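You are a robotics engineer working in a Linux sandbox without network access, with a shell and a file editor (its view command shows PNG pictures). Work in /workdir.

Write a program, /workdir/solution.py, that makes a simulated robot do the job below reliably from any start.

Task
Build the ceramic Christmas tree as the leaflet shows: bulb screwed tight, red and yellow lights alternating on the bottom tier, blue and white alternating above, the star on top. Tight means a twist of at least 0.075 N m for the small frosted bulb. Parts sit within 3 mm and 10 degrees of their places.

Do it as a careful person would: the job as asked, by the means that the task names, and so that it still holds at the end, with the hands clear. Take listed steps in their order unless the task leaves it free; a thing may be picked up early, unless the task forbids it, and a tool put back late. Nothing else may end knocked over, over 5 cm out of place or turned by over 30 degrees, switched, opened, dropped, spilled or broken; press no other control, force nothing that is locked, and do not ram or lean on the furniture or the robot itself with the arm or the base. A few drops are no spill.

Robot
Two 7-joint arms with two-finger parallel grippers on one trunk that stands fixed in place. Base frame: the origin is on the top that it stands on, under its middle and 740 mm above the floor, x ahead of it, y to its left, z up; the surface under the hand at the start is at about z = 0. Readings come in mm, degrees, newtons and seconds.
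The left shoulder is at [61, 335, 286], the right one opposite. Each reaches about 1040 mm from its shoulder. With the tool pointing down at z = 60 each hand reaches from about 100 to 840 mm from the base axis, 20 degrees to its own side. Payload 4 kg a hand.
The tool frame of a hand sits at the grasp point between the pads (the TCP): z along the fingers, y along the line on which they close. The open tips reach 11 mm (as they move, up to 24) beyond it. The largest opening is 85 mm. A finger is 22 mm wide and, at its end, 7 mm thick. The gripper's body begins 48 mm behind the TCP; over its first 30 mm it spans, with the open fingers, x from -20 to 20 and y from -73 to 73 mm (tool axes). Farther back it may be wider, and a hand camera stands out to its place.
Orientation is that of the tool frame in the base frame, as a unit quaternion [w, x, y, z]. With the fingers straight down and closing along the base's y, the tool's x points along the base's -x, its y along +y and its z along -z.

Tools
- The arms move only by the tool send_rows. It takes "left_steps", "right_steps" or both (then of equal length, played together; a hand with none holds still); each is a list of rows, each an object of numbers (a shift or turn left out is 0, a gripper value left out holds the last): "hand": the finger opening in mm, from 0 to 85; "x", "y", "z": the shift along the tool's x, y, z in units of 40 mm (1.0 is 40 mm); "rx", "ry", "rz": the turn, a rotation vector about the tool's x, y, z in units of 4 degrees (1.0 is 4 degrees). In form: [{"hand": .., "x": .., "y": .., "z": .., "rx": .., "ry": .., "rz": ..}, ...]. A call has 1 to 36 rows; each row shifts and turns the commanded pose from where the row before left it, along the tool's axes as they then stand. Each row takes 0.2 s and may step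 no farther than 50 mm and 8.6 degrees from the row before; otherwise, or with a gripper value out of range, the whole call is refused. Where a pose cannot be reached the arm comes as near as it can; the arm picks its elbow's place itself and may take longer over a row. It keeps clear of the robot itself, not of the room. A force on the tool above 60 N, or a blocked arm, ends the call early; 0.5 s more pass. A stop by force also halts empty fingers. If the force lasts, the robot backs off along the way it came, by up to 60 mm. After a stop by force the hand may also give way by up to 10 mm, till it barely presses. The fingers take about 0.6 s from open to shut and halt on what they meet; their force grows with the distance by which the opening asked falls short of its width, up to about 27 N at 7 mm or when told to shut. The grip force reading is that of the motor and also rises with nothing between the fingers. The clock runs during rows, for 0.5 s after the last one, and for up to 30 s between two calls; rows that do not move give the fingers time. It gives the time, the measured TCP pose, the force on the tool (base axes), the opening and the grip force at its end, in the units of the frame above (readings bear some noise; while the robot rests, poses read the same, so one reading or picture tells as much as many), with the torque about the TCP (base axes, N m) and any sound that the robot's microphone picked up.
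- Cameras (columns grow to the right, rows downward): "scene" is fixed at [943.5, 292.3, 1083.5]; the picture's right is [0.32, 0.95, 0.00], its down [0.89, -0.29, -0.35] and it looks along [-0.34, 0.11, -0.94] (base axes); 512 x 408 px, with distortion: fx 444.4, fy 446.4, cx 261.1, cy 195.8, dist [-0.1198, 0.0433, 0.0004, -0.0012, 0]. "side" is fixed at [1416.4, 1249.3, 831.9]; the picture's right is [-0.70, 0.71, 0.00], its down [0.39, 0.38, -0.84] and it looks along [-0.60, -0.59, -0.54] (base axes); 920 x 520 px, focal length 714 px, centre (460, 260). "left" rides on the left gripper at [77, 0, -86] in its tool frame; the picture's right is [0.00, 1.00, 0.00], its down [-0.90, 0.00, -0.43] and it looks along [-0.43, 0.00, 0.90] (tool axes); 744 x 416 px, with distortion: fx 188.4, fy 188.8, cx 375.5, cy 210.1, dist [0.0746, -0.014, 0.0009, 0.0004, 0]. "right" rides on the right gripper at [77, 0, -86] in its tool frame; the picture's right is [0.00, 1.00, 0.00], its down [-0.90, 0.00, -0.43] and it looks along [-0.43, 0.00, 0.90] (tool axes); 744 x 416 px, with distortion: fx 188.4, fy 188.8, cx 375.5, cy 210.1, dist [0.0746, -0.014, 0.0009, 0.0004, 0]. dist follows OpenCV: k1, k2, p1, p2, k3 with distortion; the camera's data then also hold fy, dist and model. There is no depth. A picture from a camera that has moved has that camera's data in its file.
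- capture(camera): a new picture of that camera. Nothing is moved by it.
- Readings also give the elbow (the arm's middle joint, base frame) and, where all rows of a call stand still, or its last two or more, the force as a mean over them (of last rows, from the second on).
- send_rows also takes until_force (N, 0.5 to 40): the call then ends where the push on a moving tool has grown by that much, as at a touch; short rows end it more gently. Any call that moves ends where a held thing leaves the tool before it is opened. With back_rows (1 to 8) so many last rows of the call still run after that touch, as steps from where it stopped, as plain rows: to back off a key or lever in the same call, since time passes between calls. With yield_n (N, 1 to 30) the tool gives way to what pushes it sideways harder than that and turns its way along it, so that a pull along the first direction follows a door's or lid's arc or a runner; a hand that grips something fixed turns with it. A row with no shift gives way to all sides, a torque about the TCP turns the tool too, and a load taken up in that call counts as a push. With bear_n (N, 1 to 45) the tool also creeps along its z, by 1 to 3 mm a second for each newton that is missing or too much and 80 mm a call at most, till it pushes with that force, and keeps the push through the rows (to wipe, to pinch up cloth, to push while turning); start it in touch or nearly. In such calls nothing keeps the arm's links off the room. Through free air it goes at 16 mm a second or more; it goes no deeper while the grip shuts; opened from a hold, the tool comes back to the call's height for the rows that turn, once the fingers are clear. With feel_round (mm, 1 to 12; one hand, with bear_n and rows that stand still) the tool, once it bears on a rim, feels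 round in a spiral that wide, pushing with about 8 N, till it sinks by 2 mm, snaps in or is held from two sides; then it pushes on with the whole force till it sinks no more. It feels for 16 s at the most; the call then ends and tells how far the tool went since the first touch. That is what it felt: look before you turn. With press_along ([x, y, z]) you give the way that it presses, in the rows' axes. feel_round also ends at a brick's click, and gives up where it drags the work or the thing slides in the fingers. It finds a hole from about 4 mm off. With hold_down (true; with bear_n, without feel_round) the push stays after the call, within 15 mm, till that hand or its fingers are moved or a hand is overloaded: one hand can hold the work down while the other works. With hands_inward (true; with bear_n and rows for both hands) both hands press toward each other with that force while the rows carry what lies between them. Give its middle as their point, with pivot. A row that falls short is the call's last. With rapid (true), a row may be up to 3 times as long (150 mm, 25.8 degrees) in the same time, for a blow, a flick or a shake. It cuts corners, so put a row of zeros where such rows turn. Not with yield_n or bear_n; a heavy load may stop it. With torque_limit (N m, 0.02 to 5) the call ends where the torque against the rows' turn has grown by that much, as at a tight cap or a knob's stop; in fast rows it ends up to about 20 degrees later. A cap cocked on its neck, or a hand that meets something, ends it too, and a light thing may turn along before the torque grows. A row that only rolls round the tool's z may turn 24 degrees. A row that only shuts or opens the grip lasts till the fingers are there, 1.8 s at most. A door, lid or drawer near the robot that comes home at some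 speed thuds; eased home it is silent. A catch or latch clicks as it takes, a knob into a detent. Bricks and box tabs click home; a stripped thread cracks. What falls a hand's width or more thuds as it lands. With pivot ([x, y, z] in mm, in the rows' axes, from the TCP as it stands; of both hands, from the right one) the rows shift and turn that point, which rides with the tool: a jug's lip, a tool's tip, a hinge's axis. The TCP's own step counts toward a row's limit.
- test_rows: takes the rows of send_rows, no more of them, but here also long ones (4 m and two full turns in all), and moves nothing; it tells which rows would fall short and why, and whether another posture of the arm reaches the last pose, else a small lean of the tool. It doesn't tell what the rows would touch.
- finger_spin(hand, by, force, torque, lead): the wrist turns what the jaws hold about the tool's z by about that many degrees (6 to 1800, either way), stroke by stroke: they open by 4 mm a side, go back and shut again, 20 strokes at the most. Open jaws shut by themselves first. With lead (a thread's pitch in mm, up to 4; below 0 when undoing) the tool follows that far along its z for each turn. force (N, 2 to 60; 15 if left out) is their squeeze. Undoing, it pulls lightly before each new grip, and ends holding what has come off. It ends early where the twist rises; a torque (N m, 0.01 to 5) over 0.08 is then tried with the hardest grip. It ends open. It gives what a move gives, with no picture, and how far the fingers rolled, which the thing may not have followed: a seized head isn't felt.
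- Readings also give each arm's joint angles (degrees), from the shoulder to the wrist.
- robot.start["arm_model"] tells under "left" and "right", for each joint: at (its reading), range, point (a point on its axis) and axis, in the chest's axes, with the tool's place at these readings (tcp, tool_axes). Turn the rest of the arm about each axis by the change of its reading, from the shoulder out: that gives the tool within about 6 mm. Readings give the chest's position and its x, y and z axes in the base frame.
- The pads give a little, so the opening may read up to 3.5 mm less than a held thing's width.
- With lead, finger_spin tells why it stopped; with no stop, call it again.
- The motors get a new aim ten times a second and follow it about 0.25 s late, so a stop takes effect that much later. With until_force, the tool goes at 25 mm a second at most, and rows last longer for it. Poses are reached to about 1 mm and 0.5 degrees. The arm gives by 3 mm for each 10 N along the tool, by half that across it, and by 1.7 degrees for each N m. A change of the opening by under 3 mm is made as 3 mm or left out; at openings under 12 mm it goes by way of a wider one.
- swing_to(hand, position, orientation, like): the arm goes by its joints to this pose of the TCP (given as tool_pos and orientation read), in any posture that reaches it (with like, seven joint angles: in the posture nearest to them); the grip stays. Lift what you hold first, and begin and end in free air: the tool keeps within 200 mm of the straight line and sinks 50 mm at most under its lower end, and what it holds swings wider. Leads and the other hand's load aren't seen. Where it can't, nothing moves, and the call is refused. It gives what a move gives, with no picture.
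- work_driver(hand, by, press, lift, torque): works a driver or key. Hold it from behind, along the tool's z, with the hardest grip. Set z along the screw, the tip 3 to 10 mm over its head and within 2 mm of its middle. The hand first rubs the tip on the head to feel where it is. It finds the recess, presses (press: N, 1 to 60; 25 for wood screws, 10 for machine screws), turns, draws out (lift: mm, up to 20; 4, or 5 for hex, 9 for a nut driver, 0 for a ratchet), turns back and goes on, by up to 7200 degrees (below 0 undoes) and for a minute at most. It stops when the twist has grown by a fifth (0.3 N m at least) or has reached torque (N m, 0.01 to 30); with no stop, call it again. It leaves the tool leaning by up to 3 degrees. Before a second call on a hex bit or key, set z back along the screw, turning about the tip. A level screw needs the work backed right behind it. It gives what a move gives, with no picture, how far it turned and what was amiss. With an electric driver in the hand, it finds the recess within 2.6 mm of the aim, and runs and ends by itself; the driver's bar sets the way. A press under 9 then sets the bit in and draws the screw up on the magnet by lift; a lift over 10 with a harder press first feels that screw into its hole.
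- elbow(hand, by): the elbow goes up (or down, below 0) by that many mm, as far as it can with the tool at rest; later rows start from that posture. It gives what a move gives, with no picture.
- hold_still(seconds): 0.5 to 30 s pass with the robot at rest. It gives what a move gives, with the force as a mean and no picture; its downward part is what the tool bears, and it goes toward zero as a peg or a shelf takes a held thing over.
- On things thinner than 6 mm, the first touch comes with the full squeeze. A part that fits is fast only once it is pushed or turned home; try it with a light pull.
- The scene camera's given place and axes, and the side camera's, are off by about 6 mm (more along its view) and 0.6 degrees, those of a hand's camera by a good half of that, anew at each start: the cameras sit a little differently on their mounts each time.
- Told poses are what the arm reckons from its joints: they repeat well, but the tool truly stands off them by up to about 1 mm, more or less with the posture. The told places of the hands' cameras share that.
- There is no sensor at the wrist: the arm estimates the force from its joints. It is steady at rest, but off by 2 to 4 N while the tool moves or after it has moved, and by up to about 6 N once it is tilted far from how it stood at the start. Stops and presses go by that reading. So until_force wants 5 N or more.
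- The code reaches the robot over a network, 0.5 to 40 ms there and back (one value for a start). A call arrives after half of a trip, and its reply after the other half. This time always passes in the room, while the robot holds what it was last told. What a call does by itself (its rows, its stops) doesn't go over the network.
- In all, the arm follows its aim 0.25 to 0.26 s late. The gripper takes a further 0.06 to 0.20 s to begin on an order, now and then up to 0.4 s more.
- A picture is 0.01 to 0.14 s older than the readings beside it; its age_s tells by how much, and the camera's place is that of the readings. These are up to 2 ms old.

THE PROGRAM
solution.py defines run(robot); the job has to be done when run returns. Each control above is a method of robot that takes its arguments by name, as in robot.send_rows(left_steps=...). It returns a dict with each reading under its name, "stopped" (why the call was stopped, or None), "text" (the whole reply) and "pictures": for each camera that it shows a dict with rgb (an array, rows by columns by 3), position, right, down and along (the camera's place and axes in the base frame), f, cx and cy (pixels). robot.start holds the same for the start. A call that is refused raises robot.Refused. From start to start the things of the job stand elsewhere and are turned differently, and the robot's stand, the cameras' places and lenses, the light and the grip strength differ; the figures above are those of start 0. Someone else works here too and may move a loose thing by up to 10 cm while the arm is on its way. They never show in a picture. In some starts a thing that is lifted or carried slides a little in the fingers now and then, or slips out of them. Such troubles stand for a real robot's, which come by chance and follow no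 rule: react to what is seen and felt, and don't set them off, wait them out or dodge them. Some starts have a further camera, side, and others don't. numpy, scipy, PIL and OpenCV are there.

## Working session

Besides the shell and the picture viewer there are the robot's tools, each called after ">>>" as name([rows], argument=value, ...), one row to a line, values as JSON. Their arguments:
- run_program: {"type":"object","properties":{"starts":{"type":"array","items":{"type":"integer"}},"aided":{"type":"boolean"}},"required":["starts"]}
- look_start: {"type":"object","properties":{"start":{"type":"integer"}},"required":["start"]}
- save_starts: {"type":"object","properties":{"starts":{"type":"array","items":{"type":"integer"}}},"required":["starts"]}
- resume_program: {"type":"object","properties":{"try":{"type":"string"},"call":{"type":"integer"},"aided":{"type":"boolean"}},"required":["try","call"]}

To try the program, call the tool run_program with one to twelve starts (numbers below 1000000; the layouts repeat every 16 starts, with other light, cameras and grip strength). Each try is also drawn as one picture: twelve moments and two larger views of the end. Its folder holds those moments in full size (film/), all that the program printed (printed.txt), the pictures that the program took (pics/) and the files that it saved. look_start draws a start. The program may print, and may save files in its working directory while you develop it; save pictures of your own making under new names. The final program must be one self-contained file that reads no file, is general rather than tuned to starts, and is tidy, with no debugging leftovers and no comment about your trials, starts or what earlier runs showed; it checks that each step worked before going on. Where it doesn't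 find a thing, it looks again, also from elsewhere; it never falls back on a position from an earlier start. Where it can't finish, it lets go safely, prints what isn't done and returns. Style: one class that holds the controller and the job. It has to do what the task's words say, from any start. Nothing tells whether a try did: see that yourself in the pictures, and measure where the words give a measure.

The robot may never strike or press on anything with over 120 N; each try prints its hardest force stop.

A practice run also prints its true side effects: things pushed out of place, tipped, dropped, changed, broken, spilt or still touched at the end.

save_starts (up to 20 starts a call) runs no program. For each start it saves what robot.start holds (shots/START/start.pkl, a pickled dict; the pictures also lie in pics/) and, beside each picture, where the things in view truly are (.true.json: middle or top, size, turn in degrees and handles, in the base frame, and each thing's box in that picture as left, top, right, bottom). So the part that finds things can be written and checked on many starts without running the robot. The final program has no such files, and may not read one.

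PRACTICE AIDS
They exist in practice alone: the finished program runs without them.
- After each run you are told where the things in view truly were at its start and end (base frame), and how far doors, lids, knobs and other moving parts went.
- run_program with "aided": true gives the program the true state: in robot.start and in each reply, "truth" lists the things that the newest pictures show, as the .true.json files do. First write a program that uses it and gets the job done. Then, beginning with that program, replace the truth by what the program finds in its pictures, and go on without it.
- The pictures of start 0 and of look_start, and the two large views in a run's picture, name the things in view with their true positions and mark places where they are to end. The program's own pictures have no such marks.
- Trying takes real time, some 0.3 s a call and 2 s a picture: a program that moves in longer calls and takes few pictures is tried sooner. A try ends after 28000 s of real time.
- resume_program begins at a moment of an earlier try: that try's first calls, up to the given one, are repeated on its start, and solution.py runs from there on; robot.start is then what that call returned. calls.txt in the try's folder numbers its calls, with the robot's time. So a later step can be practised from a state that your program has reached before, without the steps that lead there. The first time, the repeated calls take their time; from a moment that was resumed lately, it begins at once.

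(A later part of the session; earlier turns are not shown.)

>>> run_program(starts=[1,2,3,4,6,7,11,13,14,15], aided=true)

```text
start 1: the program ran to its end; ended at 592 s after 321 calls; force stops 0; side effects: none; picture: runs/014_start1/film.png
truly, at the start (base frame, mm): white tree base middle [560.0, 461.0, 23.0], turned 96.0 degrees; large tree tier middle [617.0, 107.0, 31.0], turned -88.0 degrees; red peg light middle [465.0, 630.0, 18.0], turned 43.0 degrees; yellow peg light middle [538.0, 805.0, 18.0], turned 15.0 degrees; red peg light middle [650.0, 459.0, 18.0], turned -138.0 degrees; yellow peg light middle [395.0, 511.0, 18.0], turned -179.0 degrees; red peg light middle [574.0, 724.0, 18.0], turned 111.0 degrees; yellow peg light middle [558.0, 564.0, 18.0], turned 171.0 degrees; medium tree tier middle [623.0, 277.0, 29.0], turned 86.0 degrees; blue peg light middle [695.0, 860.0, 18.0], turned 11.0 degrees; white peg light middle [677.0, 549.0, 18.0], turned 69.0 degrees; blue peg light middle [687.0, 588.0, 18.0], turned 141.0 degrees; white peg light middle [693.0, 658.0, 18.0], turned -47.0 degrees; blue peg light middle [719.0, 433.0, 18.0], turned -52.0 degrees; white peg light middle [430.0, 566.0, 18.0], turned 29.0 degrees; pointed tree top middle [460.0, 226.0, 31.0], turned 20.0 degrees
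truly, at the end (base frame, mm): white tree base middle [561.0, 461.0, 23.0], turned 94.0 degrees; large tree tier middle [561.0, 460.0, 63.0], turned -89.0 degrees; red peg light middle [622.0, 497.0, 60.0], turned 43.0 degrees; yellow peg light middle [623.0, 425.0, 60.0], turned 15.0 degrees; red peg light middle [499.0, 495.0, 60.0], turned -74.0 degrees; yellow peg light middle [560.0, 531.0, 60.0], turned 106.0 degrees; red peg light middle [562.0, 389.0, 60.0], turned 8.0 degrees; yellow peg light middle [500.0, 424.0, 60.0], turned -115.0 degrees; medium tree tier middle [560.0, 461.0, 107.0], turned 88.0 degrees; blue peg light middle [605.0, 486.0, 106.0], turned -5.0 degrees; white peg light middle [603.0, 434.0, 106.0], turned 99.0 degrees; blue peg light middle [517.0, 488.0, 106.0], turned -84.0 degrees; white peg light middle [562.0, 512.0, 106.0], turned 38.0 degrees; blue peg light middle [558.0, 410.0, 106.0], turned -97.0 degrees; white peg light middle [515.0, 437.0, 106.0], turned 59.0 degrees; pointed tree top middle [460.0, 226.0, 31.0], turned 20.0 degrees
Trouble: the top is not to be seen.
CRASH 'NoneType' object is not subscriptable

start 2: the program ran to its end; ended at 532 s after 281 calls; force stops 0; side effects: none; picture: runs/014_start2/film.png
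truly, at the start (base frame, mm): white tree base middle [537.0, 458.0, 23.0], turned 90.0 degrees; large tree tier middle [530.0, 114.0, 31.0], turned 86.0 degrees; red peg light middle [502.0, 576.0, 18.0], turned -61.0 degrees; yellow peg light middle [568.0, 665.0, 18.0], turned 71.0 degrees; red peg light middle [435.0, 510.0, 18.0], turned -68.0 degrees; yellow peg light middle [457.0, 662.0, 18.0], turned -145.0 degrees; red peg light middle [425.0, 627.0, 18.0], turned -91.0 degrees; yellow peg light middle [454.0, 558.0, 18.0], turned -152.0 degrees; medium tree tier middle [617.0, 297.0, 29.0], turned 77.0 degrees; blue peg light middle [705.0, 429.0, 18.0], turned -159.0 degrees; white peg light middle [734.0, 366.0, 18.0], turned 26.0 degrees; blue peg light middle [704.0, 602.0, 18.0], turned 146.0 degrees; white peg light middle [688.0, 483.0, 18.0], turned -145.0 degrees; blue peg light middle [621.0, 545.0, 18.0], turned -33.0 degrees; white peg light middle [621.0, 832.0, 18.0], turned 49.0 degrees; pointed tree top middle [469.0, 306.0, 31.0], turned 126.0 degrees
truly, at the end (base frame, mm): white tree base middle [536.0, 458.0, 23.0], turned 88.0 degrees; large tree tier middle [537.0, 457.0, 63.0], turned 90.0 degrees; red peg light middle [598.0, 422.0, 60.0], turned 59.0 degrees; yellow peg light middle [598.0, 493.0, 60.0], turned 132.0 degrees; red peg light middle [475.0, 422.0, 60.0], turned -8.0 degrees; yellow peg light middle [476.0, 493.0, 60.0], turned 154.0 degrees; red peg light middle [537.0, 529.0, 60.0], turned -122.0 degrees; yellow peg light middle [537.0, 386.0, 60.0], turned -152.0 degrees; medium tree tier middle [537.0, 458.0, 107.0], turned 90.0 degrees; blue peg light middle [538.0, 510.0, 106.0], turned -40.0 degrees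; white peg light middle [537.0, 408.0, 106.0], turned -34.0 degrees; blue peg light middle [494.0, 433.0, 106.0], turned -4.0 degrees; white peg light middle [493.0, 484.0, 106.0], turned -99.0 degrees; blue peg light middle [582.0, 433.0, 106.0], turned 11.0 degrees; white peg light middle [581.0, 484.0, 106.0], turned 3.0 degrees; pointed tree top middle [538.0, 459.0, 152.0], turned 120.0 degrees

start 3: the program ran to its end; ended at 100 s after 54 calls; force stops 0; side effects: ct bulb is still touched; picture: runs/014_start3/film.png
truly, at the start (base frame, mm): white tree base middle [483.0, 439.0, 23.0], turned -87.0 degrees; large tree tier middle [566.0, 63.0, 31.0], turned 3.0 degrees; red peg light middle [677.0, 808.0, 18.0], turned 163.0 degrees; yellow peg light middle [626.0, 823.0, 18.0], turned 138.0 degrees; red peg light middle [648.0, 421.0, 18.0], turned 153.0 degrees; yellow peg light middle [667.0, 537.0, 18.0], turned 149.0 degrees; red peg light middle [727.0, 648.0, 6.0], turned -71.0 degrees; yellow peg light middle [583.0, 766.0, 18.0], turned -16.0 degrees; medium tree tier middle [634.0, 264.0, 29.0], turned 92.0 degrees; blue peg light middle [425.0, 526.0, 18.0], turned -41.0 degrees; white peg light middle [743.0, 824.0, 18.0], turned -9.0 degrees; blue peg light middle [591.0, 633.0, 18.0], turned 106.0 degrees; white peg light middle [587.0, 593.0, 18.0], turned -14.0 degrees; blue peg light middle [584.0, 733.0, 18.0], turned 159.0 degrees; white peg light middle [427.0, 717.0, 18.0], turned -68.0 degrees; pointed tree top middle [488.0, 296.0, 31.0], turned 89.0 degrees
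truly, at the end (base frame, mm): white tree base middle [483.0, 439.0, 23.0], turned -87.0 degrees; large tree tier middle [566.0, 63.0, 31.0], turned 3.0 degrees; red peg light middle [677.0, 808.0, 18.0], turned 163.0 degrees; yellow peg light middle [626.0, 823.0, 18.0], turned 138.0 degrees; red peg light middle [648.0, 421.0, 18.0], turned 153.0 degrees; yellow peg light middle [667.0, 537.0, 18.0], turned 149.0 degrees; red peg light middle [727.0, 648.0, 6.0], turned -71.0 degrees; yellow peg light middle [583.0, 766.0, 18.0], turned -16.0 degrees; medium tree tier middle [634.0, 264.0, 29.0], turned 92.0 degrees; blue peg light middle [425.0, 526.0, 18.0], turned -41.0 degrees; white peg light middle [743.0, 824.0, 18.0], turned -9.0 degrees; blue peg light middle [591.0, 633.0, 18.0], turned 106.0 degrees; white peg light middle [587.0, 593.0, 18.0], turned -14.0 degrees; blue peg light middle [584.0, 733.0, 18.0], turned 159.0 degrees; white peg light middle [427.0, 717.0, 18.0], turned -68.0 degrees; pointed tree top middle [488.0, 296.0, 31.0], turned 89.0 degrees
Trouble: the hand didn't get to its place (None).
CRASH 'NoneType' object is not subscriptable

start 4: the program ran to its end; ended at 640 s after 362 calls; force stops 0; side effects: none; picture: runs/014_start4/film.png
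truly, at the start (base frame, mm): white tree base middle [550.0, 445.0, 23.0], turned 90.0 degrees; large tree tier middle [498.0, 63.0, 31.0], turned -95.0 degrees; red peg light middle [649.0, 529.0, 18.0], turned 45.0 degrees; yellow peg light middle [632.0, 460.0, 18.0], turned 43.0 degrees; red peg light middle [704.0, 600.0, 18.0], turned -60.0 degrees; yellow peg light middle [450.0, 425.0, 18.0], turned 107.0 degrees; red peg light middle [664.0, 809.0, 18.0], turned -135.0 degrees; yellow peg light middle [415.0, 591.0, 18.0], turned 10.0 degrees; medium tree tier middle [561.0, 250.0, 29.0], turned 18.0 degrees; blue peg light middle [706.0, 844.0, 18.0], turned 40.0 degrees; white peg light middle [560.0, 531.0, 18.0], turned 20.0 degrees; blue peg light middle [741.0, 414.0, 18.0], turned 34.0 degrees; white peg light middle [685.0, 548.0, 18.0], turned -159.0 degrees; blue peg light middle [458.0, 515.0, 18.0], turned 53.0 degrees; white peg light middle [724.0, 506.0, 18.0], turned 162.0 degrees; pointed tree top middle [429.0, 262.0, 31.0], turned -179.0 degrees
truly, at the end (base frame, mm): white tree base middle [549.0, 446.0, 23.0], turned 81.0 degrees; large tree tier middle [550.0, 446.0, 63.0], turned -90.0 degrees; red peg light middle [550.0, 518.0, 60.0], turned 47.0 degrees; yellow peg light middle [612.0, 482.0, 60.0], turned 93.0 degrees; red peg light middle [612.0, 411.0, 60.0], turned -104.0 degrees; yellow peg light middle [550.0, 376.0, 60.0], turned 153.0 degrees; red peg light middle [489.0, 411.0, 60.0], turned -2.0 degrees; yellow peg light middle [489.0, 481.0, 60.0], turned 10.0 degrees; medium tree tier middle [550.0, 446.0, 107.0], turned 30.0 degrees; blue peg light middle [505.0, 421.0, 106.0], turned -124.0 degrees; white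 peg light middle [506.0, 472.0, 106.0], turned 55.0 degrees; blue peg light middle [550.0, 497.0, 106.0], turned 157.0 degrees; white peg light middle [594.0, 471.0, 106.0], turned 141.0 degrees; blue peg light middle [593.0, 420.0, 106.0], turned 68.0 degrees; white peg light middle [550.0, 395.0, 106.0], turned 42.0 degrees; pointed tree top middle [429.0, 262.0, 31.0], turned -179.0 degrees
Trouble: the top is not to be seen.
CRASH 'NoneType' object is not subscriptable

start 6: the program ran to its end; ended at 721 s after 398 calls; force stops 0; side effects: none; picture: runs/014_start6/film.png
truly, at the start (base frame, mm): white tree base middle [548.0, 454.0, 23.0], turned 84.0 degrees; large tree tier middle [605.0, 82.0, 31.0], turned -168.0 degrees; red peg light middle [424.0, 367.0, 18.0], turned 71.0 degrees; yellow peg light middle [408.0, 550.0, 18.0], turned -34.0 degrees; red peg light middle [409.0, 499.0, 18.0], turned 142.0 degrees; yellow peg light middle [637.0, 396.0, 18.0], turned 64.0 degrees; red peg light middle [473.0, 667.0, 18.0], turned 38.0 degrees; yellow peg light middle [703.0, 759.0, 18.0], turned -134.0 degrees; medium tree tier middle [618.0, 291.0, 29.0], turned 72.0 degrees; blue peg light middle [488.0, 556.0, 18.0], turned -159.0 degrees; white peg light middle [446.0, 589.0, 18.0], turned -84.0 degrees; blue peg light middle [475.0, 769.0, 18.0], turned 52.0 degrees; white peg light middle [651.0, 470.0, 18.0], turned -70.0 degrees; blue peg light middle [711.0, 850.0, 18.0], turned -65.0 degrees; white peg light middle [655.0, 856.0, 18.0], turned 17.0 degrees; pointed tree top middle [469.0, 249.0, 31.0], turned 106.0 degrees
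truly, at the end (base frame, mm): white tree base middle [547.0, 454.0, 23.0], turned 74.0 degrees; large tree tier middle [547.0, 455.0, 63.0], turned -166.0 degrees; red peg light middle [497.0, 506.0, 60.0], turned 98.0 degrees; yellow peg light middle [479.0, 438.0, 60.0], turned -4.0 degrees; red peg light middle [616.0, 473.0, 60.0], turned 141.0 degrees; yellow peg light middle [597.0, 405.0, 60.0], turned 122.0 degrees; red peg light middle [528.0, 387.0, 60.0], turned 99.0 degrees; yellow peg light middle [566.0, 523.0, 60.0], turned -74.0 degrees; medium tree tier middle [548.0, 455.0, 107.0], turned 73.0 degrees; blue peg light middle [598.0, 466.0, 106.0], turned -116.0 degrees; white peg light middle [563.0, 504.0, 106.0], turned -101.0 degrees; blue peg light middle [534.0, 406.0, 106.0], turned -156.0 degrees; white peg light middle [499.0, 443.0, 106.0], turned 3.0 degrees; blue peg light middle [513.0, 492.0, 106.0], turned 14.0 degrees; white peg light middle [583.0, 418.0, 106.0], turned -74.0 degrees; pointed tree top middle [549.0, 455.0, 152.0], turned 103.0 degrees
Trouble: the peg slipped out of the fingers.

start 7: the program ran to its end; ended at 220 s after 142 calls; force stops 0; side effects: none; picture: runs/014_start7/film.png
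truly, at the start (base frame, mm): white tree base middle [487.0, 419.0, 23.0], turned 98.0 degrees; large tree tier middle [607.0, 91.0, 31.0], turned 18.0 degrees; red peg light middle [714.0, 561.0, 6.0], turned 92.0 degrees; yellow peg light middle [539.0, 779.0, 18.0], turned -8.0 degrees; red peg light middle [733.0, 494.0, 18.0], turned 48.0 degrees; yellow peg light middle [639.0, 480.0, 18.0], turned -128.0 degrees; red peg light middle [524.0, 583.0, 18.0], turned -49.0 degrees; yellow peg light middle [568.0, 729.0, 18.0], turned -11.0 degrees; medium tree tier middle [629.0, 286.0, 29.0], turned 86.0 degrees; blue peg light middle [615.0, 816.0, 18.0], turned 21.0 degrees; white peg light middle [441.0, 632.0, 18.0], turned -92.0 degrees; blue peg light middle [498.0, 788.0, 18.0], turned 91.0 degrees; white peg light middle [465.0, 634.0, 18.0], turned -1.0 degrees; blue peg light middle [715.0, 783.0, 18.0], turned 65.0 degrees; white peg light middle [640.0, 534.0, 18.0], turned -90.0 degrees; pointed tree top middle [486.0, 287.0, 31.0], turned -102.0 degrees
truly, at the end (base frame, mm): white tree base middle [487.0, 419.0, 23.0], turned 98.0 degrees; large tree tier middle [607.0, 91.0, 31.0], turned 18.0 degrees; red peg light middle [714.0, 561.0, 6.0], turned 92.0 degrees; yellow peg light middle [539.0, 779.0, 18.0], turned -8.0 degrees; red peg light middle [733.0, 494.0, 18.0], turned 48.0 degrees; yellow peg light middle [639.0, 480.0, 18.0], turned -128.0 degrees; red peg light middle [524.0, 583.0, 18.0], turned -49.0 degrees; yellow peg light middle [568.0, 729.0, 18.0], turned -11.0 degrees; medium tree tier middle [628.0, 282.0, 29.0], turned 87.0 degrees; blue peg light middle [615.0, 816.0, 18.0], turned 21.0 degrees; white peg light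 middle [441.0, 632.0, 18.0], turned -92.0 degrees; blue peg light middle [498.0, 788.0, 18.0], turned 91.0 degrees; white peg light middle [465.0, 634.0, 18.0], turned -1.0 degrees; blue peg light middle [715.0, 783.0, 18.0], turned 65.0 degrees; white peg light middle [640.0, 534.0, 18.0], turned -90.0 degrees; pointed tree top middle [486.0, 287.0, 31.0], turned -102.0 degrees
Trouble: the fingers met something on their way to the bulb.
Trouble: the fingers met something on their way to the bulb.
Trouble: the fingers met something on their way to the bulb.
Trouble: the fingers met something on their way to the bulb.
Trouble: the fingers met something on their way to the bulb.
Trouble: the fingers met something on their way to the bulb.
Trouble: the fingers met something on their way to the bulb.
Trouble: the fingers met something on their way to the bulb.
CRASH the fingers met something on their way to the bulb

start 11: the program ran to its end; ended at 676 s after 368 calls; force stops 0; side effects: none; picture: runs/014_start11/film.png
truly, at the start (base frame, mm): white tree base middle [494.0, 479.0, 23.0], turned -170.0 degrees; large tree tier middle [585.0, 79.0, 31.0], turned -103.0 degrees; red peg light middle [694.0, 451.0, 18.0], turned -37.0 degrees; yellow peg light middle [627.0, 520.0, 18.0], turned 88.0 degrees; red peg light middle [649.0, 444.0, 18.0], turned -14.0 degrees; yellow peg light middle [401.0, 512.0, 18.0], turned -143.0 degrees; red peg light middle [580.0, 849.0, 18.0], turned 134.0 degrees; yellow peg light middle [640.0, 542.0, 6.0], turned 176.0 degrees; medium tree tier middle [631.0, 298.0, 29.0], turned 78.0 degrees; blue peg light middle [584.0, 701.0, 18.0], turned 125.0 degrees; white peg light middle [563.0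, 790.0, 18.0], turned 171.0 degrees; blue peg light middle [695.0, 817.0, 18.0], turned -85.0 degrees; white peg light middle [655.0, 408.0, 18.0], turned -5.0 degrees; blue peg light middle [458.0, 588.0, 18.0], turned -141.0 degrees; white peg light middle [532.0, 573.0, 18.0], turned 104.0 degrees; pointed tree top middle [480.0, 245.0, 31.0], turned 1.0 degrees
truly, at the end (base frame, mm): white tree base middle [494.0, 479.0, 23.0], turned -176.0 degrees; large tree tier middle [494.0, 479.0, 63.0], turned -105.0 degrees; red peg light middle [563.0, 498.0, 60.0], turned -98.0 degrees; yellow peg light middle [545.0, 429.0, 60.0], turned 134.0 degrees; red peg light middle [476.0, 411.0, 60.0], turned 15.0 degrees; yellow peg light middle [513.0, 548.0, 60.0], turned -173.0 degrees; red peg light middle [444.0, 530.0, 60.0], turned -121.0 degrees; yellow peg light middle [426.0, 462.0, 60.0], turned -155.0 degrees; medium tree tier middle [496.0, 479.0, 107.0], turned 74.0 degrees; blue peg light middle [460.0, 516.0, 106.0], turned -101.0 degrees; white peg light middle [531.0, 443.0, 106.0], turned 50.0 degrees; blue peg light middle [482.0, 430.0, 106.0], turned 126.0 degrees; white peg light middle [509.0, 528.0, 106.0], turned -50.0 degrees; blue peg light middle [545.0, 492.0, 106.0], turned -83.0 degrees; white peg light middle [447.0, 467.0, 106.0], turned -167.0 degrees; pointed tree top middle [495.0, 480.0, 152.0], turned 14.0 degrees
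Trouble: the fingers met something on their way to the bulb.
Trouble: the peg can't be brought to its place.
Trouble: the peg isn't where it was.

start 13: the program ran to its end; ended at 565 s after 306 calls; force stops 0; side effects: xmas tree leaflet is still touched; picture: runs/014_start13/film.png
truly, at the start (base frame, mm): white tree base middle [522.0, 434.0, 23.0], turned -93.0 degrees; large tree tier middle [621.0, 85.0, 31.0], turned 86.0 degrees; red peg light middle [576.0, 831.0, 18.0], turned -79.0 degrees; yellow peg light middle [442.0, 577.0, 18.0], turned -121.0 degrees; red peg light middle [557.0, 537.0, 18.0], turned -4.0 degrees; yellow peg light middle [420.0, 643.0, 18.0], turned 110.0 degrees; red peg light middle [721.0, 465.0, 18.0], turned -8.0 degrees; yellow peg light middle [536.0, 584.0, 18.0], turned 79.0 degrees; medium tree tier middle [624.0, 267.0, 29.0], turned -26.0 degrees; blue peg light middle [708.0, 838.0, 18.0], turned 21.0 degrees; white peg light middle [705.0, 665.0, 18.0], turned 74.0 degrees; blue peg light middle [563.0, 755.0, 18.0], turned -78.0 degrees; white peg light middle [410.0, 545.0, 18.0], turned 126.0 degrees; blue peg light middle [652.0, 521.0, 18.0], turned -39.0 degrees; white peg light middle [687.0, 618.0, 6.0], turned 100.0 degrees; pointed tree top middle [472.0, 281.0, 31.0], turned -44.0 degrees
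truly, at the end (base frame, mm): white tree base middle [521.0, 436.0, 23.0], turned -99.0 degrees; large tree tier middle [521.0, 435.0, 63.0], turned 89.0 degrees; red peg light middle [460.0, 472.0, 60.0], turned -6.0 degrees; yellow peg light middle [458.0, 401.0, 60.0], turned -1.0 degrees; red peg light middle [519.0, 364.0, 60.0], turned -43.0 degrees; yellow peg light middle [581.0, 398.0, 60.0], turned -133.0 degrees; red peg light middle [583.0, 469.0, 60.0], turned -47.0 degrees; yellow peg light middle [573.0, 550.0, 6.0], turned 50.0 degrees; medium tree tier middle [521.0, 435.0, 107.0], turned -32.0 degrees; blue peg light middle [708.0, 838.0, 18.0], turned 21.0 degrees; white peg light middle [522.0, 486.0, 106.0], turned 132.0 degrees; blue peg light middle [563.0, 755.0, 18.0], turned -78.0 degrees; white peg light middle [476.0, 411.0, 106.0], turned 126.0 degrees; blue peg light middle [652.0, 521.0, 18.0], turned -39.0 degrees; white peg light middle [701.0, 483.0, 6.0], turned 0.0 degrees; pointed tree top middle [472.0, 281.0, 31.0], turned -44.0 degrees
Trouble: the medium isn't where it was.
Trouble: the hand didn't get to its place (stopped in row 36 (left hand): the arm was blocked (upper arm on something outside); the commanded pose is now the measured one).
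Trouble: the fingers met something on their way to the peg.
Trouble: the fingers met something on their way to the peg.
Trouble: the fingers met something on their way to the peg.
Trouble: the fingers met something on their way to the peg.
Trouble: the fingers met something on their way to the peg.
Trouble: the fingers met something on their way to the peg.
Trouble: the fingers met something on their way to the peg.
CRASH the fingers met something on their way to the peg

start 14: the program did not end by itself; ended at 123 s after 69 calls; force stops 0; side effects: none; picture: runs/014_start14/film.png
truly, at the start (base frame, mm): white tree base middle [479.0, 448.0, 23.0], turned -69.0 degrees; large tree tier middle [536.0, 98.0, 31.0], turned -6.0 degrees; red peg light middle [715.0, 612.0, 18.0], turned -103.0 degrees; yellow peg light middle [735.0, 337.0, 18.0], turned -93.0 degrees; red peg light middle [482.0, 758.0, 18.0], turned -57.0 degrees; yellow peg light middle [458.0, 721.0, 18.0], turned -131.0 degrees; red peg light middle [644.0, 516.0, 18.0], turned -101.0 degrees; yellow peg light middle [692.0, 496.0, 18.0], turned 161.0 degrees; medium tree tier middle [626.0, 288.0, 29.0], turned 93.0 degrees; blue peg light middle [550.0, 756.0, 18.0], turned -112.0 degrees; white peg light middle [672.0, 540.0, 6.0], turned -1.0 degrees; blue peg light middle [579.0, 785.0, 6.0], turned -91.0 degrees; white peg light middle [410.0, 598.0, 18.0], turned 39.0 degrees; blue peg light middle [681.0, 829.0, 18.0], turned -50.0 degrees; white peg light middle [589.0, 540.0, 18.0], turned -160.0 degrees; pointed tree top middle [455.0, 256.0, 31.0], turned 94.0 degrees
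truly, at the end (base frame, mm): white tree base middle [479.0, 448.0, 23.0], turned -69.0 degrees; large tree tier middle [536.0, 98.0, 31.0], turned -6.0 degrees; red peg light middle [715.0, 612.0, 18.0], turned -103.0 degrees; yellow peg light middle [735.0, 337.0, 18.0], turned -93.0 degrees; red peg light middle [482.0, 758.0, 18.0], turned -57.0 degrees; yellow peg light middle [458.0, 721.0, 18.0], turned -131.0 degrees; red peg light middle [644.0, 516.0, 18.0], turned -101.0 degrees; yellow peg light middle [692.0, 496.0, 18.0], turned 161.0 degrees; medium tree tier middle [626.0, 288.0, 29.0], turned 93.0 degrees; blue peg light middle [550.0, 756.0, 18.0], turned -112.0 degrees; white peg light middle [672.0, 540.0, 6.0], turned -1.0 degrees; blue peg light middle [579.0, 785.0, 6.0], turned -91.0 degrees; white peg light middle [410.0, 598.0, 18.0], turned 39.0 degrees; blue peg light middle [681.0, 829.0, 18.0], turned -50.0 degrees; white peg light middle [589.0, 540.0, 18.0], turned -160.0 degrees; pointed tree top middle [455.0, 256.0, 31.0], turned 94.0 degrees

start 15: the program ran to its end; ended at 550 s after 293 calls; force stops 0; side effects: none; picture: runs/014_start15/film.png
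truly, at the start (base frame, mm): white tree base middle [517.0, 467.0, 23.0], turned -90.0 degrees; large tree tier middle [542.0, 97.0, 31.0], turned 145.0 degrees; red peg light middle [541.0, 582.0, 18.0], turned 56.0 degrees; yellow peg light middle [691.0, 508.0, 18.0], turned 150.0 degrees; red peg light middle [431.0, 593.0, 18.0], turned -171.0 degrees; yellow peg light middle [658.0, 835.0, 18.0], turned -22.0 degrees; red peg light middle [481.0, 735.0, 18.0], turned -164.0 degrees; yellow peg light middle [679.0, 473.0, 18.0], turned -88.0 degrees; medium tree tier middle [643.0, 322.0, 29.0], turned 104.0 degrees; blue peg light middle [738.0, 657.0, 18.0], turned -144.0 degrees; white peg light middle [397.0, 511.0, 18.0], turned -101.0 degrees; blue peg light middle [542.0, 839.0, 18.0], turned -101.0 degrees; white peg light middle [581.0, 698.0, 18.0], turned 159.0 degrees; blue peg light middle [624.0, 529.0, 18.0], turned -110.0 degrees; white peg light middle [569.0, 790.0, 18.0], turned 178.0 degrees; pointed tree top middle [457.0, 336.0, 31.0], turned -174.0 degrees
truly, at the end (base frame, mm): white tree base middle [517.0, 467.0, 23.0], turned -90.0 degrees; large tree tier middle [518.0, 469.0, 63.0], turned 150.0 degrees; red peg light middle [519.0, 540.0, 60.0], turned 56.0 degrees; yellow peg light middle [580.0, 504.0, 60.0], turned -89.0 degrees; red peg light middle [580.0, 433.0, 60.0], turned -141.0 degrees; yellow peg light middle [457.0, 505.0, 60.0], turned 98.0 degrees; red peg light middle [456.0, 434.0, 60.0], turned 75.0 degrees; yellow peg light middle [518.0, 397.0, 60.0], turned -89.0 degrees; medium tree tier middle [517.0, 469.0, 107.0], turned 90.0 degrees; blue peg light middle [518.0, 520.0, 106.0], turned -57.0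 degrees; white peg light middle [562.0, 494.0, 106.0], turned -87.0 degrees; blue peg light middle [473.0, 444.0, 106.0], turned 108.0 degrees; white peg light middle [517.0, 418.0, 106.0], turned 67.0 degrees; blue peg light middle [561.0, 443.0, 106.0], turned -52.0 degrees; white peg light middle [473.0, 494.0, 106.0], turned -138.0 degrees; pointed tree top middle [518.0, 469.0, 152.0], turned 180.0 degrees
```

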